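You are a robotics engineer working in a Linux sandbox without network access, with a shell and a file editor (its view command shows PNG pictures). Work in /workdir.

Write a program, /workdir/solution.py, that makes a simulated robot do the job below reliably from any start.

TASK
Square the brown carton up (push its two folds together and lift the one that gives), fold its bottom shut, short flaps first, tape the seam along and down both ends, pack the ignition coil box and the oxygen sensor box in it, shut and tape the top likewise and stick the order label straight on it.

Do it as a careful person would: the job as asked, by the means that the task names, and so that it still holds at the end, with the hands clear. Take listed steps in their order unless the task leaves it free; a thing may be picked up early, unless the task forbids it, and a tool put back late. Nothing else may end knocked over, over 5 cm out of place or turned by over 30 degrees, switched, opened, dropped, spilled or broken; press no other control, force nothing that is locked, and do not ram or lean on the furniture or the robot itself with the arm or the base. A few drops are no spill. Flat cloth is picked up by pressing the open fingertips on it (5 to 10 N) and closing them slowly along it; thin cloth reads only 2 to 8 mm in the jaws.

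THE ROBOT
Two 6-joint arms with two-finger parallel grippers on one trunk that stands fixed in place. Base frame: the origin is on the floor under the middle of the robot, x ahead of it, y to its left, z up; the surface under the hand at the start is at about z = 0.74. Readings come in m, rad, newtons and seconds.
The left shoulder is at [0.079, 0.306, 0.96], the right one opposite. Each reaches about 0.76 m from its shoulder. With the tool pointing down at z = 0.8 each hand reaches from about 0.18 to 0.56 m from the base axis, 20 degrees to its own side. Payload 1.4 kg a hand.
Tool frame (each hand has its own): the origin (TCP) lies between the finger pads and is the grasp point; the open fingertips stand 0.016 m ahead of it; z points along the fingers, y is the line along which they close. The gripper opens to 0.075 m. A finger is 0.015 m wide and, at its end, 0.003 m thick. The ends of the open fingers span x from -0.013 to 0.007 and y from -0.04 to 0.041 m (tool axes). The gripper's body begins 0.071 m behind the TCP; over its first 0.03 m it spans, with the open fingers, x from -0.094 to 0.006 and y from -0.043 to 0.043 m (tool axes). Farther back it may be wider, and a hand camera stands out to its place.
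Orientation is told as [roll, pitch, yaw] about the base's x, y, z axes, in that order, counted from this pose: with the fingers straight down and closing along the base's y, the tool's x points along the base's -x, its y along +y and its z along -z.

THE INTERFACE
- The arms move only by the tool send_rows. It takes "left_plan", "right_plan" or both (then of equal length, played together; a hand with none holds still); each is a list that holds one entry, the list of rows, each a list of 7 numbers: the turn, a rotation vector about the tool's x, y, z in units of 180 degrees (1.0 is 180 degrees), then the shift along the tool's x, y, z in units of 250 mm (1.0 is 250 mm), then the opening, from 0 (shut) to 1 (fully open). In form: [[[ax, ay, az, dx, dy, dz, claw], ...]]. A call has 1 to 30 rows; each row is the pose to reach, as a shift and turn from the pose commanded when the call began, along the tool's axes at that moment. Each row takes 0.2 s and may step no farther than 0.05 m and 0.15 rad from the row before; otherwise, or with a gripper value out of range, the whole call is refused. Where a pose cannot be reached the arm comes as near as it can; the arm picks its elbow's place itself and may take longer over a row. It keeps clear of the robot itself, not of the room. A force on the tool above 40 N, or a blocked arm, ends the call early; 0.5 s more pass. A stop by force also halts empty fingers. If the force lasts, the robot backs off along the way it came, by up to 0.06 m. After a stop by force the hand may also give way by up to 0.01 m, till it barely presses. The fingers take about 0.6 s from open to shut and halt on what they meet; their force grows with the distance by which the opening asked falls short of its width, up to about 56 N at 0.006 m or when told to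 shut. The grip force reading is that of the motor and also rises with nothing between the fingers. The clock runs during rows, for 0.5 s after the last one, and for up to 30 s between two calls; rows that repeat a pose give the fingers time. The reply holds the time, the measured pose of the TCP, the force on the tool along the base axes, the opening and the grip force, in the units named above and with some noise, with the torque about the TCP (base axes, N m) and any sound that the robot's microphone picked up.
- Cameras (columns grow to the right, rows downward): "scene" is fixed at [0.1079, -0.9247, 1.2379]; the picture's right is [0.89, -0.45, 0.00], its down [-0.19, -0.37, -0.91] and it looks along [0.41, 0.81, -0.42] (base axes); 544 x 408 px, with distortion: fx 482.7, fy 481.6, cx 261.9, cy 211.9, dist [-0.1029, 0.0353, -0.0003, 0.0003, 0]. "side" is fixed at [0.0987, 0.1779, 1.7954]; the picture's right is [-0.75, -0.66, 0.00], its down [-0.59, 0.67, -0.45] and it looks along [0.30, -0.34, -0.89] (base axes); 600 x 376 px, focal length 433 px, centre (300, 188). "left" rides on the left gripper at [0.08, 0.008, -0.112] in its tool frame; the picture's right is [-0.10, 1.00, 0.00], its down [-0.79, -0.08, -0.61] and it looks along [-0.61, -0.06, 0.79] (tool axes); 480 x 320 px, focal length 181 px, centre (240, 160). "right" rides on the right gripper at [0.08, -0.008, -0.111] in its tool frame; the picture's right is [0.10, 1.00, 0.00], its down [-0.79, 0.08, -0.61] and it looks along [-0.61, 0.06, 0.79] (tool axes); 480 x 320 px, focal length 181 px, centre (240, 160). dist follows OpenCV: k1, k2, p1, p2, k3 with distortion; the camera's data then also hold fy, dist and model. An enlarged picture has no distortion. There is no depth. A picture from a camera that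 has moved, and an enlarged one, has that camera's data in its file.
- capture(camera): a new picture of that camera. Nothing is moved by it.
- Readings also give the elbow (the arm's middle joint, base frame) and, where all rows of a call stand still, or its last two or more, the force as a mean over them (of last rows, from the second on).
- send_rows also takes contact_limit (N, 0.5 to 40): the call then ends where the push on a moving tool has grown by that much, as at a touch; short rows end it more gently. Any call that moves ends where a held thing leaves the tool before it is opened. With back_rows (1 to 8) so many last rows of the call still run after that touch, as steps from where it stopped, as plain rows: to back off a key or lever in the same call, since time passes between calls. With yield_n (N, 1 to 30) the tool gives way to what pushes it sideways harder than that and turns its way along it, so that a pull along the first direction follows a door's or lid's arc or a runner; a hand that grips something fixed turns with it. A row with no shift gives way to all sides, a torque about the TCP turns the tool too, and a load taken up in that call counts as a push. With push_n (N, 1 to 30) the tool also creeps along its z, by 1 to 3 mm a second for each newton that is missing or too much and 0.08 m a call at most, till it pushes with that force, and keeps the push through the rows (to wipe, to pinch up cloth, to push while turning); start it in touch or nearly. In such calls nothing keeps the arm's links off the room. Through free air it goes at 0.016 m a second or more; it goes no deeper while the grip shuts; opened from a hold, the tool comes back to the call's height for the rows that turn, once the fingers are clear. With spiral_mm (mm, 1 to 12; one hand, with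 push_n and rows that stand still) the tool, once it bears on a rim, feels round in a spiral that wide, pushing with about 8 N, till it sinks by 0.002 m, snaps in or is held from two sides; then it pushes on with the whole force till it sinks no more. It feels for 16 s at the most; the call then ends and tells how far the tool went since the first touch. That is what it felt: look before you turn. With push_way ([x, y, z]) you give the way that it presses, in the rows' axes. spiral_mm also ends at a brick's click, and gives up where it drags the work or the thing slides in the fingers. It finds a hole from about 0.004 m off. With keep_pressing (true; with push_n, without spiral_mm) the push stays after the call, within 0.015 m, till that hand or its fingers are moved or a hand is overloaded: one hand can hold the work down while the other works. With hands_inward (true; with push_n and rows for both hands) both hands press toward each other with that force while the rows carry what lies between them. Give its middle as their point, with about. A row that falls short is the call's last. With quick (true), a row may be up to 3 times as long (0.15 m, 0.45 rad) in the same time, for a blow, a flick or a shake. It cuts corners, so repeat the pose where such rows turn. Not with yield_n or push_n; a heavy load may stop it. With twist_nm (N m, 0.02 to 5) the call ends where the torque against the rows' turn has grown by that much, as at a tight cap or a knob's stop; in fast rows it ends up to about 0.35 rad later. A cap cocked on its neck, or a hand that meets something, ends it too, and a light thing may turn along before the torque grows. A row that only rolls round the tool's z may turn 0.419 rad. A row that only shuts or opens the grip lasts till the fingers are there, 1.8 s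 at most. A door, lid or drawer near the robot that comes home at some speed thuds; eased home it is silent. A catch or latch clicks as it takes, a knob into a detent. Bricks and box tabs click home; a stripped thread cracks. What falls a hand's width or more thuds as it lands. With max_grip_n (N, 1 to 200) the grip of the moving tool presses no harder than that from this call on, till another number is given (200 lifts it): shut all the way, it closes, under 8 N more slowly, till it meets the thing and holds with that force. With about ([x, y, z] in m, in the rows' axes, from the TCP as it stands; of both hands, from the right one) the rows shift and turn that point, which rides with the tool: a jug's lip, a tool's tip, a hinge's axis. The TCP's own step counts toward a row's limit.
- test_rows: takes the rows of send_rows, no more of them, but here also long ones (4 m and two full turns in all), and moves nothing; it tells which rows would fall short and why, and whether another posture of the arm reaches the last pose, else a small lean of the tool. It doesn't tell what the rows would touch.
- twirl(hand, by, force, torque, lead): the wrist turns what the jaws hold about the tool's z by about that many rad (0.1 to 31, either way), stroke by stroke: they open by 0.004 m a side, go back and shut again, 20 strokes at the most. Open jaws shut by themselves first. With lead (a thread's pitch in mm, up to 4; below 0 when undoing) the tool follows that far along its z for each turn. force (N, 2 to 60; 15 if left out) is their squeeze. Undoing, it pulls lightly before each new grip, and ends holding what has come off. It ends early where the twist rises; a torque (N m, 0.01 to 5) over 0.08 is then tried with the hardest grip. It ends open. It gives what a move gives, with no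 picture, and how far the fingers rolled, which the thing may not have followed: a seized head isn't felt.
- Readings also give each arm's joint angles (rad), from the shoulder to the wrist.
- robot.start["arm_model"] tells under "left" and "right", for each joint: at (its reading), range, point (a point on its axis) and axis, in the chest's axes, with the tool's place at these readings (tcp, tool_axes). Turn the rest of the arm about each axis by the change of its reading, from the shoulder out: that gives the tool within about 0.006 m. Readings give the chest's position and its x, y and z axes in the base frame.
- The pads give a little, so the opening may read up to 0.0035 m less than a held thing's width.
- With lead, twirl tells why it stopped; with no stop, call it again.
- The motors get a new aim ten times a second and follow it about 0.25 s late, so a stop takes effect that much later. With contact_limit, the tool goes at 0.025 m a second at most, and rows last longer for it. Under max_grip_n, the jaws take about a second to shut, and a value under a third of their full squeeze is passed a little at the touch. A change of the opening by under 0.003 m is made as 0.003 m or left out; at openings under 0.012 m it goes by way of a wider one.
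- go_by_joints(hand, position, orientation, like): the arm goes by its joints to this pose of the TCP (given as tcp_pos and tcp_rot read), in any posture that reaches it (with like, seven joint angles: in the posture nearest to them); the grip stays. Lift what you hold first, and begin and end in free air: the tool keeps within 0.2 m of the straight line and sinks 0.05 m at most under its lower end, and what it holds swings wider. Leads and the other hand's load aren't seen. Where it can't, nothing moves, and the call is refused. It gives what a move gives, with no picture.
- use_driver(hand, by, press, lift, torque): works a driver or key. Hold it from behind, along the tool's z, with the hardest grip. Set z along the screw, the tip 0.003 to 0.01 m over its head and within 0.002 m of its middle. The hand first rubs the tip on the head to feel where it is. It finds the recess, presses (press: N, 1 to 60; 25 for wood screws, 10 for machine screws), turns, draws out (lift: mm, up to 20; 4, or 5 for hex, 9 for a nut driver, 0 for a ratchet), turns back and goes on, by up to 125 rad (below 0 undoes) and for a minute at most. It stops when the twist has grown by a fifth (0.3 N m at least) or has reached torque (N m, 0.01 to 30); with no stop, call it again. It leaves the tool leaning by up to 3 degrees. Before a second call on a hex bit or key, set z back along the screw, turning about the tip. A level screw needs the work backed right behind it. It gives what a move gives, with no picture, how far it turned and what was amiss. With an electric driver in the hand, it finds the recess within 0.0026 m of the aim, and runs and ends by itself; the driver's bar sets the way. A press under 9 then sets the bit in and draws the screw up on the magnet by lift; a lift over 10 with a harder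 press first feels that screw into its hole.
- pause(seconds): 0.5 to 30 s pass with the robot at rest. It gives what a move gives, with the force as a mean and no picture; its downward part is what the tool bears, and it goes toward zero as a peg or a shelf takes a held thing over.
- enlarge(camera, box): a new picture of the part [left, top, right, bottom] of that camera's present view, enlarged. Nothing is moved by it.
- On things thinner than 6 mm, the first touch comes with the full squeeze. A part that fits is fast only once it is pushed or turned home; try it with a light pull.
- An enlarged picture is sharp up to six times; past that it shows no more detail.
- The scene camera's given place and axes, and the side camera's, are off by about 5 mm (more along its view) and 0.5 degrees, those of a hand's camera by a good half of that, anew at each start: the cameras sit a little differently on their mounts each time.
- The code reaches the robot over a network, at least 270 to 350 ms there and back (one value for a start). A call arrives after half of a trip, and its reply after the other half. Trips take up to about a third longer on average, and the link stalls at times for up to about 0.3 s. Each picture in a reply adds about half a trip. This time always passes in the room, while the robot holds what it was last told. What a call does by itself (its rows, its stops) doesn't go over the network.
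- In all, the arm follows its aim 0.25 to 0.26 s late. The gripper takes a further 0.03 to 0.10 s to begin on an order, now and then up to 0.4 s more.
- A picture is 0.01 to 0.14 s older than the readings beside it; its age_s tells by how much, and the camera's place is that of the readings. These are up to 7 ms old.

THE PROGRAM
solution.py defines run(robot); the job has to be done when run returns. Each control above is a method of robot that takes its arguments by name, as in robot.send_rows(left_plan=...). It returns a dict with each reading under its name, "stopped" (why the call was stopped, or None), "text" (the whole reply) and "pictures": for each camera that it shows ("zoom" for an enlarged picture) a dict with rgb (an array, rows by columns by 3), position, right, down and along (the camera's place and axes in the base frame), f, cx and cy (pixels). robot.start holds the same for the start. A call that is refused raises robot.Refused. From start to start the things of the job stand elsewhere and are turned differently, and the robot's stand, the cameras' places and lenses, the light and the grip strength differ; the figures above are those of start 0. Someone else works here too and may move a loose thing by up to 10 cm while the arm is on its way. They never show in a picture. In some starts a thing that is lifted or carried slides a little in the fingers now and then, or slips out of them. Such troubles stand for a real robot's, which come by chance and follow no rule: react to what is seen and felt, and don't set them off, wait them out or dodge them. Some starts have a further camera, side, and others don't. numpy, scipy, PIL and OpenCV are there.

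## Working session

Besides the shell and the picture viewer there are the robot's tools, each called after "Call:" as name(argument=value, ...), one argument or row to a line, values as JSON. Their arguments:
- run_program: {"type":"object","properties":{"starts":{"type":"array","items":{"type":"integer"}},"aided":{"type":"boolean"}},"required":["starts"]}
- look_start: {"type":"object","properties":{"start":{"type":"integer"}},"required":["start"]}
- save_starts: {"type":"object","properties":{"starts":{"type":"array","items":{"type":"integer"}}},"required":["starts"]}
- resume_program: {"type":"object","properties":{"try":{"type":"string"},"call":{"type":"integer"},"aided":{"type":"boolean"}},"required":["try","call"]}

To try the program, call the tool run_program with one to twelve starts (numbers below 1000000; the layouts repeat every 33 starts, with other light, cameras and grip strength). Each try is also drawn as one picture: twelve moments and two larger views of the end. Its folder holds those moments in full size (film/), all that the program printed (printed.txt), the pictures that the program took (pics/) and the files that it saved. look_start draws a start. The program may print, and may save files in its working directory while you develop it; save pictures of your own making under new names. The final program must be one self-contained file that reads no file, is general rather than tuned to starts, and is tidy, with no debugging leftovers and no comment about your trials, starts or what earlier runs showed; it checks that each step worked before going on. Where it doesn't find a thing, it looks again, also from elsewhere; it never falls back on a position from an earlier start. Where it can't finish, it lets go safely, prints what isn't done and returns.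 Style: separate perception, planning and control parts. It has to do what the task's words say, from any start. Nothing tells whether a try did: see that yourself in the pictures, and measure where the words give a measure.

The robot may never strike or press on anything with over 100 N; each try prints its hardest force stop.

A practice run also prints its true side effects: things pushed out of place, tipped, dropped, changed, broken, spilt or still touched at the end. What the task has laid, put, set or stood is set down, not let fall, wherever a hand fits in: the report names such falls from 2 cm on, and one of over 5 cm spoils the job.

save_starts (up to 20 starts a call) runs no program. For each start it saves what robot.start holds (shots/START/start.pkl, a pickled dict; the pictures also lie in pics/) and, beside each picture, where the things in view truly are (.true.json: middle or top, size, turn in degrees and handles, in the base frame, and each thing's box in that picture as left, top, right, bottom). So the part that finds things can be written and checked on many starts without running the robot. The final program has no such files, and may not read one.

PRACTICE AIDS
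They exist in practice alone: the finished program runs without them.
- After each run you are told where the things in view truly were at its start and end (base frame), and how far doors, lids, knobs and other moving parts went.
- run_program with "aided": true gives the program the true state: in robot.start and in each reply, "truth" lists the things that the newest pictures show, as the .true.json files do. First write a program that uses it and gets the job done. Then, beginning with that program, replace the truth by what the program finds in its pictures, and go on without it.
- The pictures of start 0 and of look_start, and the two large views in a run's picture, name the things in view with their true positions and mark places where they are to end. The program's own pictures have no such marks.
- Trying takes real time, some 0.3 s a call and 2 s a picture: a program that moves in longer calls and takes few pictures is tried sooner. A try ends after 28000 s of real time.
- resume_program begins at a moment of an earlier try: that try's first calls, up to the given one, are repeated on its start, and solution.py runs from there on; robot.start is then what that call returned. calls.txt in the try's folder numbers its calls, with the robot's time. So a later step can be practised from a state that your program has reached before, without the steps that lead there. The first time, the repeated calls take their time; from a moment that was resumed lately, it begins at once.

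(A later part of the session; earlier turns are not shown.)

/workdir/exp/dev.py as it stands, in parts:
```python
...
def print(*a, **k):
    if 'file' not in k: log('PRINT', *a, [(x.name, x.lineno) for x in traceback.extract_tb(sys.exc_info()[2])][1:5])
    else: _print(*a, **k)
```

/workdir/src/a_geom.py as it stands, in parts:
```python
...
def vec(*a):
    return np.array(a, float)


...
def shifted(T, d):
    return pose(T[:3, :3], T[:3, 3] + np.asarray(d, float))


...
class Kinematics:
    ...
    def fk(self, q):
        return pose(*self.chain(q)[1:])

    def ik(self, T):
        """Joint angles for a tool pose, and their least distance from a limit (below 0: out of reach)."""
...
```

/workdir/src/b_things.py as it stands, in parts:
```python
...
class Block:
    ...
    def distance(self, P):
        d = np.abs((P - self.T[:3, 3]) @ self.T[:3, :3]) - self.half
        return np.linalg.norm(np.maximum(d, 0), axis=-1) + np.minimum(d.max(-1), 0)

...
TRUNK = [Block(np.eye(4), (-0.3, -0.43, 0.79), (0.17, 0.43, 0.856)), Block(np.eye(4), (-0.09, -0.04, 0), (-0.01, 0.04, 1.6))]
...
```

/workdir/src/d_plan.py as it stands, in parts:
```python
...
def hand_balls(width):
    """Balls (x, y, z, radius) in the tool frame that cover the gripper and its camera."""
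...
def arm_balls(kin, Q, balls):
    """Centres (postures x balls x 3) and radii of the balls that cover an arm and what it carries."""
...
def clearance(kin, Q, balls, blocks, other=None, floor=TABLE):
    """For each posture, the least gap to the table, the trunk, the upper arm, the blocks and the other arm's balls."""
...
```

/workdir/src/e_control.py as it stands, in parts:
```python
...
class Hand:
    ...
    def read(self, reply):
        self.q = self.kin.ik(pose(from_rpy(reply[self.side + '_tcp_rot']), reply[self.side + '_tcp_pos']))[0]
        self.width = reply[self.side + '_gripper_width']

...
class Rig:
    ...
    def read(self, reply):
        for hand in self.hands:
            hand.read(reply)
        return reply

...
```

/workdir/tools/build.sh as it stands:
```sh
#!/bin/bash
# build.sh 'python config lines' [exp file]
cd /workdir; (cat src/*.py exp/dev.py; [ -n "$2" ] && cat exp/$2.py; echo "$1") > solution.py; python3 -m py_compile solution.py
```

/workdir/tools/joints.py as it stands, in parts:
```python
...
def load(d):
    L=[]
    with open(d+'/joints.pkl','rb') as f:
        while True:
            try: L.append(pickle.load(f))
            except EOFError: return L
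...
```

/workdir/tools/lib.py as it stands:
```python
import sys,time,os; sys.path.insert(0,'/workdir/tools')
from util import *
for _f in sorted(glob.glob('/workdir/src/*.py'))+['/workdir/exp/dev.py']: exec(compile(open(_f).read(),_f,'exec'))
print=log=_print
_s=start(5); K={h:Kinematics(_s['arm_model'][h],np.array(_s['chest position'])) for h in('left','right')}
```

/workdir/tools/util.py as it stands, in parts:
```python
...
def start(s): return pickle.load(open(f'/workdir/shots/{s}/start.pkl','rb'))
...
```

```bash
cd /workdir && awk '$1+0>=228 && $1+0<=310' runs/077_start261/calls.txt | tr '\n' ';' ; echo; ls runs/077_start261/pics | grep png | tail -40 | tr '\n' ' '; echo; ls runs/077_start261/film; cat exp/final.py; cat tools/batch.sh; cat exp/dev.py | head -120
```

```text
228 582.0 s send_rows;229 583.7 s send_rows;230 588.0 s send_rows;231 589.8 s send_rows;232 591.6 s send_rows;233 593.2 s send_rows;234 593.6 s capture;235 594.1 s capture;236 595.4 s send_rows;237 596.4 s send_rows;238 598.0 s send_rows;239 600.6 s send_rows;240 604.5 s send_rows;241 605.5 s go_by_joints;242 606.6 s go_by_joints;243 609.0 s send_rows;244 612.1 s send_rows;245 612.4 s capture;246 612.9 s capture;247 613.4 s capture;248 613.9 s capture;249 616.3 s send_rows;250 618.5 s send_rows;251 618.8 s capture;252 619.3 s capture;253 619.8 s capture;254 620.3 s capture;255 635.5 s send_rows;256 638.1 s send_rows;257 638.5 s capture;258 639.0 s capture;259 639.4 s capture;260 644.3 s send_rows;261 647.9 s send_rows;262 649.4 s send_rows;263 652.9 s send_rows;264 654.6 s send_rows;265 656.4 s send_rows;266 658.0 s send_rows;267 658.4 s capture;268 658.9 s capture;269 659.4 s capture;270 662.3 s send_rows;271 664.9 s send_rows;272 668.9 s send_rows;273 669.3 s capture;274 669.8 s capture;275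 672.9 s send_rows;276 673.9 s go_by_joints;277 675.1 s send_rows;278 676.2 s send_rows;279 677.8 s send_rows;280 680.7 s send_rows;281 684.7 s send_rows;282 685.8 s go_by_joints;283 686.8 s go_by_joints;284 689.0 s send_rows;285 692.0 s send_rows;286 692.3 s capture;287 692.8 s capture;288 693.3 s capture;289 693.8 s capture;290 696.1 s send_rows;291 698.4 s send_rows;292 698.7 s capture;293 699.1 s capture;294 699.6 s capture;295 700.1 s capture;296 714.1 s send_rows;297 716.7 s send_rows;298 722.1 s send_rows;299 722.6 s capture;300 723.0 s capture;301 725.8 s send_rows;302 726.8 s go_by_joints;303 727.9 s send_rows;304 728.9 s send_rows;305 730.5 s send_rows;306 733.4 s send_rows;307 737.4 s send_rows;308 738.4 s go_by_joints;309 739.5 s go_by_joints;310 741.7 s send_rows;
372_side.png 375_scene.png 376_right.png 377_left.png 378_side.png 382_right.png 383_scene.png 396_scene.png 397_right.png 398_left.png 399_side.png 402_scene.png 403_right.png 404_left.png 405_side.png 409_right.png 410_scene.png 424_scene.png 425_right.png 426_left.png 427_side.png 430_scene.png 431_right.png 432_left.png 433_side.png 437_right.png 438_scene.png 451_scene.png 452_right.png 453_left.png 454_side.png 457_scene.png 458_right.png 459_left.png 460_side.png 463_right.png 464_side.png 472_right.png 473_scene.png 474_side.png 
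00_0s.png
01_68s.png
02_137s.png
03_236s.png
04_395s.png
05_542s.png
06_639s.png
07_745s.png
08_855s.png
09_910s.png
10_965s.png
11_1013s.png


def run(robot):
    job = Job(robot)
    undone = [name for name, *_ in itertools.dropwhile(lambda step: job.attempt(*step), job.steps())]
    if len(undone) > 1 and job.gun.home is not None and all(hand.idle for hand in job.rig.hands):
        undone = undone[:-1] if job.attempt(*job.steps()[-1]) else undone
    print('Not done: ' + ', '.join(undone) if undone else 'The carton is packed, taped and labelled.')
#!/bin/bash
cd /workdir; tools/build.sh 'RETRY=True; cv2.setNumThreads(1); LIMIT=4500' $1; sed -i 's/self.patience = \[\], 24/self.patience = [], 7/' solution.py; grep -c "patience = \[\], 7" solution.py; python3 -m pyflakes solution.py 2>/dev/null | grep -v "imported but\|redefinition" | head; date


import os, time, pickle, json, traceback, io, sys
np.set_printoptions(precision=3, suppress=True, linewidth=200)
TRUTH = {}; DEV = dict(t=0, calls=0, look=0, seen=set())
def log(*a):
    with open('log.txt', 'a') as f: print(*a, file=f)
def mm(v): return '[%s]' % ' '.join('%.0f' % (1000 * x) for x in v)
def dg(v): return '[%s]' % ' '.join('%.1f' % math.degrees(x) for x in v)
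def note_truth(r):
    t = r.get('truth')
    if t is None: return
    DEV['seen'] = set()
    for x in (t['things'] if isinstance(t, dict) else t): TRUTH[x['name']] = dict(x, when=DEV['t']); DEV['seen'].add(x['name'])
class Proxy:
    def __init__(s, robot):
        s.robot, s.start, s.Refused = robot, robot.start, robot.Refused; note_truth(robot.start)
    def __getattr__(s, name):
        def call(**k):
            DEV['calls'] += 1
            if time.time() - BEGUN > LIMIT: raise RuntimeError('real time limit')
            try: r = getattr(s.robot, name)(**k)
            except s.Refused as e: log('   REFUSED', name, str(e)[:300]); raise
            DEV['t'] = r.get('time_s', DEV['t']); note_truth(r)
            if 'left_ft_force' in r: DEV['reply'] = {k: v for k, v in r.items() if k != 'pictures'}
            extra = [l for l in r['text'].split('\n') if l and not l.startswith(('left_', 'right_', 'chest', 'time_s', 'left joints', 'right joints', 'truth', 'stops so far'))]
            if extra and name not in ('capture', 'enlarge'): log('   TEXT', name, str(extra)[:330])
            return r
        return call
class _P(pickle.Pickler):
    def persistent_id(s, o):
        if isinstance(o, Proxy): return 'robot'
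        if isinstance(o, type) and globals().get(o.__name__) is o and o.__module__ == Proxy.__module__: return o.__name__
    def reducer_override(s, o):
        if isinstance(o, Picture):
            d = {k: v for k, v in vars(o).items() if k not in ('rgb', 'light', 'warm', 'green', 'maps', 'free')}
            return _Pic, (d, cv2.imencode('.jpg', o.rgb, [cv2.IMWRITE_JPEG_QUALITY, 96, cv2.IMWRITE_JPEG_SAMPLING_FACTOR, cv2.IMWRITE_JPEG_SAMPLING_FACTOR_444])[1], cv2.imencode('.png', (np.clip(o.free, 0, 9) * 1000).astype(np.uint16))[1])
        return NotImplemented
class _Pic:
    def __new__(cls, d, rgb, free):
        p = Picture(dict(rgb=cv2.imdecode(rgb, 1), right=X, down=Y, along=Z, position=Z, f=1, cx=0, cy=0), ''); vars(p).update(d)
        p.free = cv2.imdecode(free, -1).astype(np.float32) / 1000
        return p
def dump(o, f):
    with open(f, 'wb') as h: _P(h).dump(o)
def undump(f, robot=None):
    class U(pickle.Unpickler):
        def persistent_load(s, i): return robot if i == 'robot' else globals()[i]
    return U(open(f, 'rb')).load()
def overlay(p, things, scale=1.5):
    im = p.rgb[:, :, ::-1].copy(); im = cv2.resize(im, None, fx=scale, fy=scale, interpolation=cv2.INTER_CUBIC)
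    e = Edges(p, [x for t in things for x in t.parts], [T for t in things for T in t.poses(t.state)])
    for u, o in zip(e.U, e.outline): cv2.circle(im, tuple(np.round(((u + .5) * scale - .5) * 16).astype(int)), 18, (0, 0, 255) if o else (255, 255, 0), -1, cv2.LINE_AA, 4)
    return im
def fresh(n): return TRUTH.get(n) if n in TRUTH and DEV['t'] - TRUTH[n]['when'] < 3 else None
def flaps_truth(end=''):
    s = ''
    for n in ['left wall'] + ['%s %s flap' % (a, e) for e in ('bottom', 'top') for a in ('front', 'right', 'back', 'left')]:
        t = fresh('brown carton ' + n)
        if t and abs(t['now']) > 1.5 and (end in n or 'wall' in n): s += ' %s=%.0f' % (''.join(w[0] for w in n.split()[:2]), t['now'])
    return s
def true_roller(h):
    g, c = fresh('red tape gun'), TRUTH.get('brown carton')
    if not (g and c): return ''
    top = DEV['job'].carton.top; R = rot(Z, yaw_of(top) + wrap(rad(c['yaw'] + 90) - yaw_of(top), math.pi))
    mid = c['centre'] - R[:, 0] * 0.07675 * np.sign((c['centre'] - top[:3, 3]) @ R[:, 0]); mid[2] = top[2, 3]
    G = (h.pose @ inv(h.grasp))[:3, :3]; a, b = G @ unit((-0.093, -0.0192, 0)), unit(np.subtract(g['handles'][0], g['centre']))
    return ' R' + mm((g['centre'] + from_rotvec(np.cross(a, b)) @ G @ (Gun.ROLLER * (1, 1, 0)) - mid) @ R)
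def versus(t):
    s = '%s %s %s' % (t.name.split()[-2 if 'box' in t.name else -1], mm(t.state[:2]), dg(t.state[2:]))
    if isinstance(t, Held):
        d = inv(t.hand.grasp) @ t.seat; s = 'HELD slip %s %s' % (mm(d[:3, 3]), dg(rotvec(d[:3, :3])))
        if 'job' in DEV: s += ' roller %s%s' % (mm(apply(inv(DEV['job'].carton.top) @ t.poses(t.state)[0], Gun.ROLLER)), true_roller(t.hand))
    elif isinstance(t, Carton):
        P = t.poses(t.state); E = [min((T[:3, 3] - x['centre'] for T in P[:4]), key=np.linalg.norm) for x in map(fresh, ('brown carton', 'brown carton back wall', 'brown carton left wall', 'brown carton right wall')) if x]
        x = fresh('brown carton')
        if E: s += ' E%s' % mm(np.mean(E, 0))
        if x: s += ' %.0f t%s' % (wrap(math.degrees(t.state[2]) - x['yaw'] - 90, 180), x['tilt'])
        s += flaps_truth('top' if t.stance >= 2 else '')
    else:
        x = fresh({'tape gun': 'red tape gun'}.get(t.name, t.name))
        if x and t.name != 'leaflet': s += ' E%s %.0f t%s' % (mm(t.state[:2] - x['centre'][:2]), wrap(math.degrees(t.state[2]) - x['yaw'], 360 if isinstance(t, Gun) else 90), x['tilt'])
    return s
def hooks():
    _match, _fit, _play, _travel = Eyes.match, fit, Rig.play, Rig.travel
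    def fit2(things, spreads, pictures, doubt):
        r = _fit(things, spreads, pictures, doubt); DEV['fits'].append((r, list(pictures), r[0] @ np.linalg.solve(doubt, r[0])))
        if len(DEV['fits']) == 1:
            ims = [overlay(p, things) for p in pictures]; ims = [cv2.resize(im, (640, 427), interpolation=cv2.INTER_AREA) for im in ims]
            ims += [0 * ims[0]] * (-len(ims) % 3)
            cv2.imwrite('m%03d.jpg' % DEV['look'], np.vstack([np.hstack(ims[i:i + 3]) for i in range(0, len(ims), 3)]))
        return r
    globals()['fit'] = fit2
    def match(self, things, spreads, pictures, *a, **k):
        DEV['look'] += 1; DEV['fits'] = []; dump((things, spreads, pictures, self.calibration, dict(TRUTH)), 'm%03d.pkl' % DEV['look'])
        ok = _match(self, things, spreads, pictures, *a, **k)
        q = ' > '.join(' '.join('%s%d/%d' % (p.camera[:2], f, n) for p, f, n in zip(ps, *r[2].sum(1))) + ' x%.0f' % chi for r, ps, chi in DEV['fits'][:1] + DEV['fits'][1:][-1:])
        log('  m%d %s %s | %s' % (DEV['look'], 'ok' if ok else 'NO', ' ; '.join(versus(t) for t in things), q))
        return ok
    Eyes.match = match
    def play(self, plans, **o):
        try: return _play(self, plans, **o)
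        finally:
            f = [x for x in traceback.extract_stack() if x.name not in ('go', 'travel', 'play', 'move', 'grip', 'line_up', 'pinch')][-1]
            s = '    . %.0f c%d %s:%d' % (DEV['t'], DEV['calls'], f.name, f.lineno)
            for h in plans: s += ' |%s %s e%s F[%s] w%.1f' % (h.side[0], mm(h.point()), mm(h.point() - apply(h.aim.T, TIP)), ' '.join('%.0f' % v for v in DEV['reply'][h.side + '_ft_force']), h.width * 1000)
            if f.name == 'tape' and self.right in plans: s += true_roller(self.right)
            x = fresh('brown carton')
            log(s + (' C%s %.0f t%s' % (mm(x['centre']), x['yaw'], x['tilt']) if x else '') + flaps_truth('top' if DEV['job'].carton.stance >= 2 else ''))
    Rig.play = play
    _send = Rig.send
    def send(self, orders, **o):
        _send(self, orders, **o); names = [x.name for x in traceback.extract_stack()]
        with open('joints.pkl', 'ab') as f:
            for h, rows in orders.items():
                pickle.dump(dict(t=DEV['t'], side=h.side, names=names[-8:], rows=rows, q=h.q, wanted=h.wanted, lag=h.lag, trim=0 * h.lag, weight=h.kin.weight(h.q), load=h.load and h.load.name, F=DEV['reply'][h.side + '_ft_force'] + DEV['reply'][h.side + '_moment']), f)
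    Rig.send = send
def run(robot):
    robot = Proxy(robot); hooks(); t0 = time.time(); first = 0
    if RESUME:
```

```bash
cd /workdir && sed -n 95,181p src/a_geom.py
```

```text
    return Rotation.from_euler('xyz', rpy).as_matrix() @ DOWN


def to_rpy(R):
    return Rotation.from_matrix(R @ DOWN.T).as_euler('xyz')


class Kinematics:
    """Closed-form kinematics of one arm; its measures come from the robot's own arm model."""
    USED = [0, 1, 3, 4, 5, 6]

    def __init__(self, model, chest):
        at = np.array(model['at'])[self.USED]
        point = np.array(model['point'])[self.USED] + chest
        self.range = np.array(model['range'])[self.USED]
        self.mirror = float(np.sign(model['axis'][0][2]))
        self.base = vec(point[0][0], point[0][1], point[1][2])
        self.offset = np.linalg.norm((point[1] - point[0])[:2])
        self.upper = np.linalg.norm(point[2] - point[1])
        self.fore = np.linalg.norm(point[3] - point[2])
        plane = rot(Z, self.mirror * at[0])
        fore = plane.T @ (point[3] - point[2])
        self.fore_angle = math.atan2(fore[0], fore[2]) - at[1] - at[2]
        self.range[2, 0] = 0.2 - self.fore_angle
        pitch = at[1] + at[2] + at[3]
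        link = plane @ vec(math.sin(pitch), 0, math.cos(pitch))
        self.link = float(np.dot(point[4] - point[3], link))
        centre = point[3] + link * self.link
        self.tool = np.array(model['tool_axes']) @ (np.array(model['tcp']) + chest - centre)

    def chain(self, q):
        """Shoulder, elbow, wrist and wrist centre, the tool's axes and the TCP, for one posture or many."""
        q = np.asarray(q)
        yaw, pitch = self.mirror * q[..., 0], q[..., 1:4].sum(-1)
        out = np.stack([np.cos(yaw), np.sin(yaw), 0 * yaw], -1)
        points = [self.base + out * self.offset]
        for length, a in ((self.upper, q[..., 1]), (self.fore, q[..., 1] + q[..., 2] + self.fore_angle), (self.link, pitch)):
            points.append(points[-1] + length * (out * np.sin(a)[..., None] + Z * np.cos(a)[..., None]))
        wrist = Rotation.from_euler('ZYX', np.stack([yaw, pitch - math.pi, self.mirror * (math.pi / 2 - q[..., 4])], -1))
        R = wrist.as_matrix() @ DOWN @ Rotation.from_rotvec(self.mirror * q[..., 5:6] * Z).as_matrix()
        return points, R, points[-1] + R @ self.tool

    def fk(self, q):
        return pose(*self.chain(q)[1:])

    def ik(self, T):
        """Joint angles for a tool pose, and their least distance from a limit (below 0: out of reach)."""
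        R = T[:3, :3]
        w = T[:3, 3] - R @ self.tool - self.base
        yaw = math.atan2(w[1], w[0])
        c, s = math.cos(yaw), math.sin(yaw)
        M = np.array([[c, s, 0], [-s, c, 0], [0, 0, 1]]) @ R
        zx, zy, zz = M[:, 2]
        bend = math.asin(max(-1, min(1, zy)))
        pitch = math.atan2(zx, zz) % (2 * math.pi)
        x0 = vec(math.cos(pitch), 0, -math.sin(pitch))
        roll = math.atan2(-np.dot(x0, M[:, 1]), np.dot(x0, M[:, 0]))
        r = math.hypot(w[0], w[1]) - self.offset - self.link * math.sin(pitch)
        h = w[2] - self.link * math.cos(pitch)
        d = math.hypot(r, h)
        cosine = (d * d - self.upper ** 2 - self.fore ** 2) / (2 * self.upper * self.fore)
        elbow = math.acos(max(-1, min(1, cosine)))
        shoulder = math.atan2(r, h) - math.atan2(self.fore * math.sin(elbow), self.upper + self.fore * math.cos(elbow))
        q = vec(self.mirror * yaw, shoulder, elbow - self.fore_angle, 0, math.pi / 2 - self.mirror * bend, self.mirror * roll)
        q[3] = wrap(pitch - q[1] - q[2])
        return q, self.margins(q).min() - max(0, cosine - 1)

    def margins(self, q):
        """The joints' distances from their limits; for the stretched elbow, the reach that is left in decimetres."""
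        low = q - self.range[:, 0]
        low[2] = 10 * (self.upper + self.fore) * (math.cos(0.1) - math.cos(max(q[2] + self.fore_angle, 0) / 2))
        return np.minimum(low, self.range[:, 1] - q)

    def jacobian(self, q, at=None):
        """Rows: the shift of a point on the tool (else the TCP) and the tool's turn, for a small turn of each joint."""
        points, R, tcp = self.chain(q)
        plane = rot(Z, self.mirror * q[0])
        bend_axis = -self.mirror * plane @ rot(Y, q[1] + q[2] + q[3] - math.pi) @ X
        axes = np.array([self.mirror * Z, plane[:, 1], plane[:, 1], plane[:, 1], bend_axis, self.mirror * R[:, 2]])
        return np.hstack([np.cross(axes, (tcp if at is None else at) - [self.base, *points, points[3]]), axes]).T

    def weight(self, q):
        """The torque of the arm's own weight at each joint."""
        (shoulder, elbow, wrist, centre), R, tcp = self.chain(q)
        middles = np.array([(shoulder + elbow) / 2, (elbow + wrist) / 2, (wrist + centre) / 2, centre, tcp + R @ (-0.035, 0, -0.09)])
        forces = np.outer((1.4, 1.0, 0.45, 0.4, 0.7), -9.81 * Z)
        return np.tril(np.hstack([forces, np.cross(middles - tcp, forces)]) @ self.jacobian(q), 1).sum(0)
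```

```bash
cd /workdir && cat > solution.py <<'EOF'
def run(robot):
    print(robot.start['text'][:2500])
EOF
sed -n 120,175p exp/dev.py; python3 - <<'EOF'
import glob,json,numpy as np
for f in sorted(glob.glob('/workdir/runs/077_start261/pics/*.json'),key=lambda f:int(f.split('/')[-1].split('_')[0])):
    n=int(f.split('/')[-1].split('_')[0])
    if 215<n<335 and ('right' in f or 'left' in f):
        j=json.load(open(f)); print(f.split('/')[-1],np.round(j['position'],3),np.round(j['along'],2),np.round(j['right'],2))
EOF
```

```text
    if RESUME:
        global STOP
        c = [(undump('/workdir/runs/%s/s%02d.pkl' % r[:2], robot), r) for r in RESUME]
        (job, dev), r = min(c, key=lambda c: abs(c[0][1]['t'] - robot.start['time_s'])); DEV.update(dev); first, STOP = r[1:]
        if first <= 20: job.label = None
        job.rig.read(robot.start); [job.rig.relax(h) for h in job.rig.hands]
    else: job = Job(robot)
    DEV['job'] = job
    for i, (name, f, *a) in list(enumerate(job.steps() + [('end', None)]))[first:]:
        dump((job, {k: DEV[k] for k in ('calls', 'look', 't')}), 's%02d.pkl' % i)
        log('STEP %d %s t=%.0f call=%d real=%.0f' % (i, name, DEV['t'], DEV['calls'], time.time() - t0))
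        try:
            if i >= STOP or not f: extra(job); break
            if not RETRY: f(*a)
            elif not job.attempt(name, f, *a): log('GAVE UP'); break
        except Exception as e:
            log('FAILED', repr(e), [(x.name, x.lineno) for x in traceback.extract_tb(e.__traceback__)][1:]); break
RESUME, STOP, RETRY = None, 99, False
def extra(job): pass
_tc, _ai = tape_contrast, area_inside
def tape_contrast(carton, pictures):
    c = _tc(carton, pictures); log('  TAPE', ' '.join('%.0f' % (100 * v) for v in c))
    return c if STRICT else c * 0 + 1
def area_inside(item, carton, pictures):
    a = _ai(item, carton, pictures); log('  INSIDE %s %.2f' % (item.name, a))
    return a if STRICT else 1
_feel = Taping.feel
def _f(self, hand, axis): log('  FEEL', mm(self.miss(hand))); _feel(self, hand, axis)
Taping.feel = _f
STRICT, BEGUN, LIMIT = True, time.time(), 2900
_print = print
def print(*a, **k):
    if 'file' not in k: log('PRINT', *a, [(x.name, x.lineno) for x in traceback.extract_tb(sys.exc_info()[2])][1:5])
    else: _print(*a, **k)
217_left.json [0.239 0.112 0.958] [ 0.84 -0.4  -0.37] [-0.06  0.61 -0.79]
218_right.json [ 0.33  -0.381  0.943] [ 0.7   0.68 -0.22] [-0.29  0.54  0.79]
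225_left.json [0.299 0.142 0.998] [ 0.78 -0.51 -0.38] [ 0.02  0.61 -0.79]
226_right.json [ 0.326 -0.403  0.984] [ 0.79  0.58 -0.21] [-0.21  0.57  0.79]
230_left.json [0.314 0.23  1.12 ] [ 0.3  -0.91 -0.27] [ 0.94  0.34 -0.11]
231_right.json [ 0.201 -0.216  1.131] [ 0.47  0.72 -0.51] [-0.67 -0.08 -0.74]
240_left.json [0.314 0.23  1.12 ] [ 0.3  -0.91 -0.27] [ 0.94  0.34 -0.11]
241_right.json [ 0.485 -0.281  1.069] [ 0.06  0.65 -0.75] [-0.91 -0.27 -0.31]
245_left.json [0.168 0.234 0.946] [ 0.47 -0.5  -0.72] [0.74 0.67 0.02]
246_right.json [ 0.257 -0.405  1.12 ] [ 0.57  0.77 -0.29] [-0.79  0.6   0.06]
249_left.json [0.196 0.228 1.086] [ 0.45 -0.38 -0.81] [0.67 0.75 0.02]
250_right.json [ 0.257 -0.405  1.12 ] [ 0.57  0.77 -0.29] [-0.79  0.6   0.06]
255_right.json [0.322 0.091 0.965] [-0.41  0.67 -0.61] [-0.8  -0.59 -0.1 ]
264_right.json [0.327 0.024 0.954] [-0.39  0.67 -0.63] [-0.82 -0.56 -0.09]
276_right.json [ 0.2   -0.432  1.137] [ 0.9  -0.02 -0.43] [0.03 1.   0.02]
277_left.json [0.211 0.233 1.144] [ 0.77 -0.38 -0.51] [0.48 0.87 0.07]
282_right.json [ 0.252 -0.47   1.138] [ 0.89  0.33 -0.33] [-0.32  0.94  0.07]
283_left.json [0.264 0.105 1.143] [ 0.69 -0.54 -0.48] [0.66 0.74 0.12]
287_left.json [0.247 0.196 0.968] [ 0.29 -0.64 -0.71] [0.92 0.4  0.01]
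288_right.json [ 0.255 -0.405  1.12 ] [ 0.57  0.77 -0.29] [-0.79  0.61  0.06]
297_left.json [0.245 0.202 0.96 ] [ 0.29 -0.64 -0.71] [0.92 0.4  0.02]
298_right.json [ 0.255 -0.405  1.12 ] [ 0.57  0.77 -0.29] [-0.79  0.61  0.06]
303_right.json [0.3   0.063 0.99 ] [-0.26  0.47 -0.85] [-0.83 -0.56 -0.06]
317_right.json [ 0.201 -0.432  1.137] [ 0.9  -0.02 -0.43] [0.03 1.   0.02]
318_left.json [0.21  0.234 1.142] [ 0.77 -0.38 -0.51] [0.48 0.87 0.08]
323_right.json [ 0.252 -0.47   1.137] [ 0.88  0.33 -0.33] [-0.33  0.94  0.07]
324_left.json [0.262 0.106 1.145] [ 0.7  -0.54 -0.48] [0.66 0.75 0.12]
329_right.json [0.299 0.064 0.99 ] [-0.25  0.47 -0.85] [-0.83 -0.56 -0.06]
```

Call:
resume_program(
  try="077_start261",
  call=275,
)

```text
start 261: the program ran to its end; ended at 673 s after 0 calls; force stops 0; side effects: none; picture: runs/078_start261/film.png
truly, at the start (base frame, m): brown carton middle [0.339, -0.052, 0.742], turned -76.0 degrees; ignition coil box middle [0.229, 0.162, 0.762], turned -77.0 degrees; brown carton inside top [0.296, -0.063, 0.818], turned -76.0 degrees; oxygen sensor box middle [0.382, 0.15, 0.76], turned -54.0 degrees; order label middle [0.517, 0.167, 0.815], turned -106.0 degrees; brown carton left wall middle [0.332, -0.023, 0.748], turned to 2.0 degrees (shut 90.0, open 0.0); brown carton front bottom flap middle [0.253, -0.074, 0.742], turned to 0.0 degrees (shut 90.0, open 0.0); brown carton left bottom flap middle [0.25, -0.044, 0.748], turned to 0.0 degrees (shut 90.0, open 0.0); brown carton back wall middle [0.376, -0.197, 0.751], turned to 178.0 degrees (shut 90.0, open 0.0); brown carton back bottom flap middle [0.29, -0.219, 0.751], turned to 0.0 degrees (shut 90.0, open 0.0); brown carton left top flap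 middle [0.414, -0.002, 0.748], turned to 0.0 degrees (shut 90.0, open 0.0); brown carton front top flap middle [0.426, -0.03, 0.742], turned to 0.0 degrees (shut 90.0, open 0.0); brown carton right wall middle [0.384, -0.227, 0.744], turned to 2.0 degrees (shut 90.0, open 0.0); brown carton back top flap middle [0.463, -0.176, 0.751], turned to 0.0 degrees (shut 90.0, open 0.0); brown carton right bottom flap middle [0.302, -0.248, 0.744], turned to -0.0 degrees (shut 90.0, open 0.0); brown carton right top flap middle [0.466, -0.206, 0.744], turned to -0.0 degrees (shut 90.0, open 0.0)
truly, at the end (base frame, m): brown carton middle [0.497, -0.203, 0.792], turned -78.0 degrees; ignition coil box middle [0.285, 0.106, 0.762], turned -60.0 degrees; brown carton inside top [0.422, -0.22, 0.748], turned -78.0 degrees; oxygen sensor box middle [0.382, 0.15, 0.76], turned -54.0 degrees; order label middle [0.517, 0.167, 0.815], turned -106.0 degrees; brown carton left wall middle [0.399, -0.116, 0.792], turned to 89.5 degrees (shut 90.0, open 0.0); brown carton left top flap middle [0.399, -0.116, 0.877], turned to 1.0 degrees (shut 90.0, open 0.0); label feeder middle [0.549, 0.158, 0.777], turned -106.0 degrees; brown carton left bottom flap middle [0.407, -0.153, 0.746], turned to 89.9 degrees (shut 90.0, open 0.0); brown carton back wall middle [0.347, -0.237, 0.792], turned to 90.5 degrees (shut 90.0, open 0.0); brown carton back top flap middle [0.347, -0.237, 0.881], turned to 0.9 degrees (shut 90.0, open 0.0); brown carton back bottom flap middle [0.384, -0.229, 0.742], turned to 90.2 degrees (shut 90.0, open 0.0); brown carton front bottom flap middle [0.459, -0.211, 0.742], turned to 90.2 degrees (shut 90.0, open 0.0); brown carton front top flap middle [0.496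, -0.203, 0.881], turned to 0.5 degrees (shut 90.0, open 0.0)
truly, parts that move: brown carton left wall turns from 90 (shut) to 0 (open) degrees: 2 at the start, 2 to 135 on the way, 89.5 at the end; brown carton front bottom flap turns from 90 (shut) to 0 (open) degrees: 0 at the start, 0 to 90.3 on the way, 90.2 at the end; brown carton left bottom flap turns from 90 (shut) to 0 (open) degrees: 0 at the start, 0 to 134.3 on the way, 89.9 at the end; brown carton back wall turns from 90 (shut) to 0 (open) degrees: 178 at the start, 45 to 178 on the way, 90.5 at the end; brown carton back bottom flap turns from 90 (shut) to 0 (open) degrees: 0 at the start, -11 to 90.3 on the way, 90.2 at the end; brown carton left top flap turns from 90 (shut) to 0 (open) degrees: 0 at the start, 0 to 5.1 on the way, 1 at the end; brown carton front top flap turns from 90 (shut) to 0 (open) degrees: 0 at the start, -10.9 to 10.8 on the way, 0.5 at the end; brown carton right wall turns from 90 (shut) to 0 (open) degrees: 2 at the start, 2 to 135 on the way, 89.5 at the end
time_s: 672.9
left_tcp_pos: [0.4174, 0.3014, 1.0831]
left_tcp_rot: [-0.187, -0.62, -0.428]
left_ft_force: [-0.2, -0.5, -0.2]
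left_moment: [0.04, 0.0, 0.0]
left_gripper_width: 0.075
left_finger_force: 0.1
left_joint angles: [-0.169, 0.126, 0.0, 1.333, 1.251, 1.077, -0.546]
left_elbow: [0.1119, 0.3088, 1.2221]
right_tcp_pos: [0.2667, 0.1257, 0.8224]
right_tcp_rot: [-0.07, 0.096, 2.065]
right_ft_force: [1.4, 2.9, 0.4]
right_moment: [-0.01, 0.02, 0.04]
right_gripper_width: 0.075
right_finger_force: 0.0
right_joint angles: [1.229, 1.075, 0.0, 0.85, 1.23, 1.689, -0.838]
right_elbow: [0.145, -0.062, 1.086]
right hand out of reach, approached as far as the arm can: row 4 (row 4: the arm would meet the robot's body; short by 0.017 m and 0.0 rad)
right joints allow a turn about the tool's z of: [2.967, 0.0]
chest position: [-0.0, -0.0001, 0.9601]
chest axes: [[1.0, 0.0, 0.0], [0.0, 1.0, 0.0], [0.0, 0.0, 1.0]]
```

```bash
cd /workdir && cp old/solution_074.py solution.py && export OMP_NUM_THREADS=1 && grep -n "TRUNK\|BEYOND" src/*.py | head; sed -n '/^class Block/,/^class Part/p' src/b_things.py | head -60; sed -n '/^def grasp_at/,/^class Gun/p' src/b_things.py | head -120; cat tools/dry.py | head -70
```

```text
src/b_things.py:74:TRUNK = [Block(np.eye(4), (-0.3, -0.43, 0.79), (0.17, 0.43, 0.856)), Block(np.eye(4), (-0.09, -0.04, 0), (-0.01, 0.04, 1.6))]
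src/b_things.py:75:BEYOND = Block(np.eye(4), (0.25, 0.47, 0), (1, 1, 1))
src/c_vision.py:389:        picture.hide(np.vstack(balls), [*TRUNK, *blocks])
src/d_plan.py:35:    gaps = [P[..., 2] - floor] + [b.distance(P) for b in TRUNK + list(blocks)]
src/f_job.py:58:        self.rig.travel(hand, aim, self.blocks() + [BEYOND])
class Block:
    """A box that the arms have to keep clear of, and that hides what is behind it."""

    def __init__(self, T, low, high):
        low, high = vec(*low), vec(*high)
        self.T, self.half = pose(T[:3, :3], apply(T, (low + high) / 2)), (high - low) / 2

    def distance(self, P):
        d = np.abs((P - self.T[:3, 3]) @ self.T[:3, :3]) - self.half
        return np.linalg.norm(np.maximum(d, 0), axis=-1) + np.minimum(d.max(-1), 0)

    def depth(self, eye, rays):
        return slab(*map(both, self.half), 'grey').hit(apply(inv(self.T), eye), rays @ self.T[:3, :3])[0]


TRUNK = [Block(np.eye(4), (-0.3, -0.43, 0.79), (0.17, 0.43, 0.856)), Block(np.eye(4), (-0.09, -0.04, 0), (-0.01, 0.04, 1.6))]
BEYOND = Block(np.eye(4), (0.25, 0.47, 0), (1, 1, 1))


class Thing:
    """Parts at a place on the table; the state begins with x, y and yaw."""
    yaws, play, home, former = range(-75, 76, 15), (), None, None

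    def __init__(self, name, parts, state=(0, 0, 0)):
        self.name, self.parts, self.state = name, parts, vec(*state)

    def poses(self, state):
        return [flat_pose(*state)] * len(self.parts)

    def spread(self, shift, turn):
        return [shift, shift, turn]

    def shapes(self):
        return [self.state]

    @property
    def frame(self):
        return flat_pose(*self.state[:3])

    def put(self, T):
        self.state = np.r_[T[:2, 3], yaw_of(T), self.state[3:]]

    def note_home(self):
        self.home = self.state if self.home is None else self.home

    def corners(self):
        return [apply(T, part.corners) for T, part in zip(self.poses(self.state), self.parts)]

    def patch(self):
        """The corners of what shows as one patch of the first part's colour."""
        return self.corners()[0]

    def agrees(self, found, sought):
        """Whether enough was found of each part's outline."""
        return found.sum() > 0.5 * sought.sum() + 3

    def grasp(self, point, lean, turned):
        return grasp_at(point, lean, turned)

    def part_blocks(self):
def grasp_at(point, lean, turned=False):
    """The tool's pose in a thing's frame: jaws across it, and fingers that lean toward the camera's side."""
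    return pose(rot(Z, math.pi * turned) @ rot(Y, -rad(lean)) @ tool_axes(-Z, X), point)


class Prism:
    """A convex part of one colour: an outline in x and y, between two heights."""

    def __init__(self, outline, low, high, colour):
        ring, n = np.array(outline, float), len(outline)
        self.colour = colour
        self.corners = np.vstack([np.c_[ring, np.full(n, z)] for z in (low, high)])
        side = np.roll(ring, -1, 0) - ring
        normals = np.c_[side[:, 1], -side[:, 0], np.zeros(n)] / np.linalg.norm(side, axis=1)[:, None]
        self.normals = np.vstack([normals, -Z, Z])
        self.offsets = np.r_[(normals[:, :2] * ring).sum(1), -low, high]
        self.edges = [e for i in range(n) for e in ((i, (i + 1) % n, i, n), (n + i, n + (i + 1) % n, i, n + 1), (i, n + i, (i - 1) % n, i))]

    def hit(self, origin, rays):
        """The distance at which each ray enters the part, and the normal there."""
        slope = rays @ self.normals.T
        with np.errstate(divide='ignore', invalid='ignore'):
            t = (self.offsets - self.normals @ origin) / slope
        near = np.where(slope < 0, t, -np.inf)
        enter, leave = near.max(1), np.where(slope >= 0, t, np.inf).min(1)
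        return np.where((enter < leave) & (enter > 0), enter, np.inf), self.normals[near.argmax(1)]


def slab(x, y, z, colour):
    return Prism([(x[0], y[0]), (x[1], y[0]), (x[1], y[1]), (x[0], y[1])], *z, colour)


def disc(centre, radius, z, colour):
    a = np.arange(20) * math.pi / 10
    return Prism(np.c_[np.cos(a), np.sin(a)] * radius * 1.008 + centre[:2], *z, colour)


def both(a):
    return -a, a


class Block:
    """A box that the arms have to keep clear of, and that hides what is behind it."""

    def __init__(self, T, low, high):
        low, high = vec(*low), vec(*high)
        self.T, self.half = pose(T[:3, :3], apply(T, (low + high) / 2)), (high - low) / 2

    def distance(self, P):
        d = np.abs((P - self.T[:3, 3]) @ self.T[:3, :3]) - self.half
        return np.linalg.norm(np.maximum(d, 0), axis=-1) + np.minimum(d.max(-1), 0)

    def depth(self, eye, rays):
        return slab(*map(both, self.half), 'grey').hit(apply(inv(self.T), eye), rays @ self.T[:3, :3])[0]


TRUNK = [Block(np.eye(4), (-0.3, -0.43, 0.79), (0.17, 0.43, 0.856)), Block(np.eye(4), (-0.09, -0.04, 0), (-0.01, 0.04, 1.6))]
BEYOND = Block(np.eye(4), (0.25, 0.47, 0), (1, 1, 1))


class Thing:
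    """Parts at a place on the table; the state begins with x, y and yaw."""
    yaws, play, home, former = range(-75, 76, 15), (), None, None

    def __init__(self, name, parts, state=(0, 0, 0)):
        self.name, self.parts, self.state = name, parts, vec(*state)

    def poses(self, state):
        return [flat_pose(*state)] * len(self.parts)

    def spread(self, shift, turn):
        return [shift, shift, turn]

    def shapes(self):
        return [self.state]

    @property
    def frame(self):
        return flat_pose(*self.state[:3])

    def put(self, T):
        self.state = np.r_[T[:2, 3], yaw_of(T), self.state[3:]]

    def note_home(self):
        self.home = self.state if self.home is None else self.home

    def corners(self):
        return [apply(T, part.corners) for T, part in zip(self.poses(self.state), self.parts)]

    def patch(self):
        """The corners of what shows as one patch of the first part's colour."""
        return self.corners()[0]

    def agrees(self, found, sought):
        """Whether enough was found of each part's outline."""
        return found.sum() > 0.5 * sought.sum() + 3

    def grasp(self, point, lean, turned):
        return grasp_at(point, lean, turned)

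    def part_blocks(self):
        return [Block(T, part.corners.min(0), part.corners.max(0)) for T, part in zip(self.poses(self.state), self.parts)]

    def blocks(self):
        P = apply(inv(self.frame), np.vstack(self.corners()))
        return [Block(self.frame, P.min(0) * (1, 1, 0), P.max(0))]


class Item(Thing):
    LEAN = 10
    yaws = range(-90, 90, 15)

    def __init__(self, name, size, colour, weight):
        super().__init__(name, [slab(both(size[0] / 2), both(size[1] / 2), (0, size[2]), colour)])
        self.size, self.width, self.weight, self.squeeze = size, size[1], weight, 25
        self.middle, self.handle = vec(0, 0, size[2] / 2), vec(0, 0, size[2] - 0.009)
        self.ends = [vec(x, 0, size[2]) for x in both(size[0] / 2 - 0.008)]
        self.tops = [vec(x * size[0], 0, size[2]) for x in (0, -0.3, 0.3)]
        self.balls = np.array([(x, 0, size[2] / 2, 0.62 * size[1]) for x in np.linspace(*both(size[0] / 2 - 0.018), 5)])

"""kinematic dry run of the job on the saved layouts: dry.py [-v] [-from k] STARTS"""
exec(open('/workdir/tools/lib.py').read())
import traceback
LAY=pickle.load(open('/workdir/tools/layouts.pkl','rb'))
LAY[0]['things']['tape gun']=vec(.587,-.612,0); LAY[15]['things']['tape gun']=vec(.533,-.565,-.1)
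class Mock:
    class Refused(Exception): pass
    def __init__(s,n):
        s.start=start(n); s.t=0; s.calls=0
        s.T={h:pose(from_rpy(s.start[h+'_tcp_rot']),s.start[h+'_tcp_pos']) for h in K}
    def rep(s):
        s.calls+=1; r=dict(stopped=None,text='')
        for h in s.job.rig.hands:
            T=h.kin.fk(h.wanted); r[h.side+'_tcp_pos']=T[:3,3]; r[h.side+'_tcp_rot']=to_rpy(T[:3,:3]); r[h.side+'_gripper_width']=max(s.w.get(h.side,.075),s.held)
        return r
    w={}; held=.003
    def send_rows(s,**k):
        for h in K:
            if h+'_plan' in k:
                rows=k[h+'_plan'][0]; T0=s.T[h]; assert len(rows)<=30
                for r in rows:
                    T=T0@pose(from_rotvec(np.array(r[:3])*np.pi),np.array(r[3:6])*.25); d,a=gap(T,s.T[h]); assert d<=0.05 and a<=0.15,(d,a); s.T[h]=T; s.w[h]=r[6]*.075
        s.t+=.2*len(rows)+.9; return s.rep()
    def go_by_joints(s,**k): return s.rep()
    def pause(s,seconds): s.t+=seconds; return s.rep()
STAT={}
def note(k,v): STAT[k]=min(STAT.get(k,9),v)
_play=Rig.play
def play(self,plans,**o):
    job=self.robot.job; n=len(next(iter(plans.values()))); B={}; mine={}
    for h in self.hands:
        Q=np.array([h.kin.ik(a.T)[0] for a in plans.get(h,[h.aim]*n)]); B[h]=arm_balls(h.kin,Q,h.balls())
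        if h in plans:
            c=h.side[0]; M=[h.posture(a) for a in plans[h]]; mine['m'+c]=min(m[2].min() for m in M)
            bl=job.blocks(job.carton,*([TAKING] if TAKING else []))
            if bl: mine['obst'+c]=min((b.distance(B[h][0])-B[h][1]).min() for b in bl)
            mine['body'+c]=clearance(h.kin,np.array([m[1] for m in M]),hand_balls(h.width),[],floor=0).min()
            mine['cam'+c]=(B[h][0][:,[*range(8),31,32,35],2]-B[h][1][[*range(8),31,32,35]]).min()-TABLE
            if sys._getframe(1).f_code.co_name=='travel' and job.on_table and n>8: mine['cart'+c]=(job.carton.blocks()[0].distance(B[h][0])-B[h][1])[2:-4].min()
    (P,a),(S,b)=B.values(); mine['arms']=(np.linalg.norm(P[:,:,None]-S[:,None],axis=3)-a[:,None]-b).min()
    for k,v in mine.items(): note(k,v)
    if VERB and bad(mine):
        f=[x for x in traceback.extract_stack() if 'f_job' in x.filename and x.name not in('go','travel')][-1]; print('       line',f.lineno,f.line[:70],bad(mine))
    return _play(self,plans,**o)
Rig.play=play
def bad(d): return ' '.join('%s=%.3f'%(k,v) for k,v in d.items() if v<(.012 if k[0]=='m' else .008))
TAKING=None
for nm in ('take','put','seize'):
    def wrapf(f,nm=nm):
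        def g(self,hand,*a):
            global TAKING; old=TAKING; TAKING=a[0] if nm!='put' else hand.load; self.rig.robot.held=TAKING.width
            try: return f(self,hand,*a)
            finally: TAKING=old; self.rig.robot.held=.003
        return g
    setattr(Job,nm,wrapf(getattr(Job,nm)))
def see(self,*a,**k): self.rig.robot.looks+=1
Job.see=see
if os.path.exists('/workdir/tools/dry_extra.py'): exec(open('/workdir/tools/dry_extra.py').read())
def make(n):
    m=Mock(n); m.looks=0; job=m.job=Job(m)
    job.on_table=[job.carton,*job.items,job.feeder,job.gun,job.leaflet]
    for t,k in zip(job.on_table,('carton','coil','sensor','label feeder','tape gun','leaflet')): t.state=np.r_[LAY[n]['things'][k],t.state[len(LAY[n]['things'][k]):]]
    job.edge=LAY[n]['edge']; job.choose_spot()
    for h in job.rig.hands: job.watch(h)
    return m,job
args=sys.argv[1:]; VERB='-v' in args; args=[a for a in args if a!='-v']; upto=99
if args and args[0]=='-to': upto=int(args[1]); args=args[2:]
if __name__=='__main__':
  for n in map(int,args):
    t0=time.time(); m,job=make(n); out=[]
```

```bash
cd /workdir && ls runs/078_start261 runs/078_start261/*/; python3 - <<'EOF'
import cv2
im=cv2.imread('/workdir/runs/078_start261/film.png'); print(im.shape); cv2.imwrite('/workdir/view/a.jpg',im[-400:])
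EOF
```

```text
runs/078_start261:
calls.txt
film
film.png
printed.txt
solution.py

runs/078_start261/film/:
00_0s.png
01_38s.png
02_66s.png
03_91s.png
04_121s.png
05_154s.png
06_205s.png
07_278s.png
08_351s.png
09_436s.png
10_548s.png
11_673s.png
(1000, 1280, 3)
```

View /workdir/view/a.jpg

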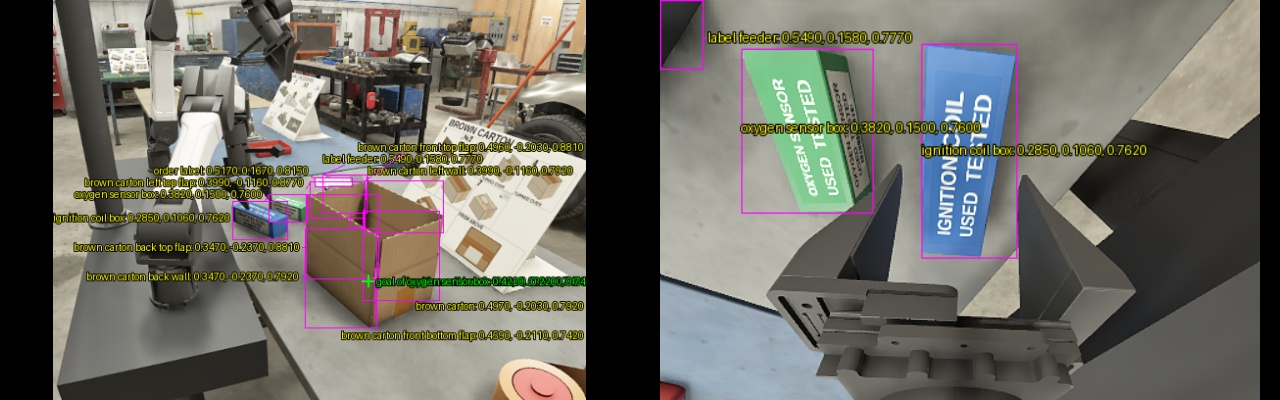

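```bash
cd /workdir && export OMP_NUM_THREADS=1 && sed -n 70,100p tools/dry.py; cat tools/dry_extra.py; cat > /tmp/g1.py <<'EOF'
exec(open('/workdir/tools/lib.py').read())
kin=K['right']; q=vec(1.229,1.075,.85,1.23,1.689,-.838)
T=kin.fk(q); print(T[:3,3])
for dz in (0.01,0,-.004,-.017,-.03,-.045):
    Q=kin.ik(shifted(T,Z*dz))[0]
    P,r=arm_balls(kin,Q[None],hand_balls(.075))
    d=TRUNK[0].distance(P)[0]-r
    print(dz,clearance(kin,Q,hand_balls(.075),[],floor=0),d.argmin(),d.min().round(4),P[0,d.argmin()], (TRUNK[1].distance(P)[0]-r).min())
ql=vec(-0.169,0.126,1.333,1.251,1.077,-0.546)
S,s=arm_balls(K['left'],ql[None],hand_balls(.075)); print((cdist(P[0],S[0])-r[:,None]-s).min())
print('left base',K['left'].base,(np.linalg.norm((P[0]-K['left'].base)[:,:2],axis=1)-r).min())
EOF
python /tmp/g1.py
```

```text
    t0=time.time(); m,job=make(n); out=[]
    for i,(name,f,*a) in list(enumerate(job.steps()))[1:upto+1]:
        STAT.clear(); t1=time.time()
        try:
            for k in range(3):
                try: f(*a); break
                except Setback as e:
                    if 'lay where' not in str(e) or k==2: raise
                    out.append('HOOK '+str(e)[4:12])
        except Setback as e:
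            x=[x for x in traceback.extract_tb(e.__traceback__) if 'f_job' in x.filename and x.name not in('go','travel')][-1]
            out.append('%d %s FAIL %s line %d'%(i,f.__name__,e,x.lineno)); break
        if f.__name__=='lay_label' and STAT['obstl']>-.002: del STAT['obstl']
        if bad(STAT) or time.time()-t1>8: out.append('%d %s %s (%.0fs)'%(i,f.__name__,bad(STAT),time.time()-t1))
    print(n,round(job.spot[0],3),getattr(m,'hops',''),'%d calls %d looks %.0f s cpu %.0f |'%(m.calls,m.looks,m.t,time.time()-t0),' | '.join(out),flush=True)
Job.see=lambda self,*a,**k:(see(self),[])[1]
tape_contrast=lambda *a:np.ones(3)
area_inside=lambda *a:1
Taping.feel=_feel
_dn=Job.draw_near
def dn(self,thing,hands):
    global TAKING; TAKING=thing; before=thing.state.copy(); last=[]; w=self.line_up
    self.line_up=lambda h,f,*a:(last.append((h,w(h,f,*a),f.__name__)),last[-1][1])[1]
    try: _dn(self,thing,hands)
    finally: del self.line_up; TAKING=None
    m=self.rig.robot; m.hops=getattr(m,'hops','')+(' '+last[-1][2][:4].upper()+'-' if last else ' DRAG-')+thing.name[:4]
    if last and last[-1][2][:4]=='hook':
        after=thing.state; thing.state=before; hand,aims,_=last[-1]; p,q=apply(inv(thing.frame),[aims[2].T[:3,3],aims[3].T[:3,3]]); piv=-p[0]*.45
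        if abs(p[1]-q[1])<.03 or abs(p[0])<.02: thing.put(thing.frame@pose(np.eye(3),(q-p)*(1,1,0)*.87))
        else: thing.put(thing.frame@pose(rot(Z,math.atan(-np.sign(p[1])*.062/(p[0]-piv))),X*piv)@pose(np.eye(3),-X*piv))
Job.draw_near=dn
Job.check_grasp=lambda *a:None
_put=Job.put
def put(self,hand,place):
    m=self.rig.robot; t=hand.load; _put(self,hand,place)
    if os.environ.get('PUTS'): m.hops=getattr(m,'hops','')+' put%s%s'%(mm(t.state[:2]),np.degrees(t.state[2:]).round())
Job.put=put
[0.267 0.126 0.822]
0.01 [0.011] 20 0.0111 [0.18  0.179 0.88 ] 0.10118434268500176
0 [0.002] 20 0.0023 [0.18  0.179 0.87 ] 0.10134521491719709
-0.004 [-0.001] 20 -0.0008 [0.18  0.179 0.866] 0.10142366392940144
-0.017 [-0.005] 20 -0.0052 [0.18  0.179 0.853] 0.10173126342276198
-0.03 [-0.005] 20 -0.0052 [0.18  0.179 0.84 ] 0.10211559741566126
-0.045 [-0.005] 20 -0.0052 [0.18  0.179 0.825] 0.1026488111668307
0.11331737990951761
left base [0.06 0.3  0.96] 0.1553123554507801
```

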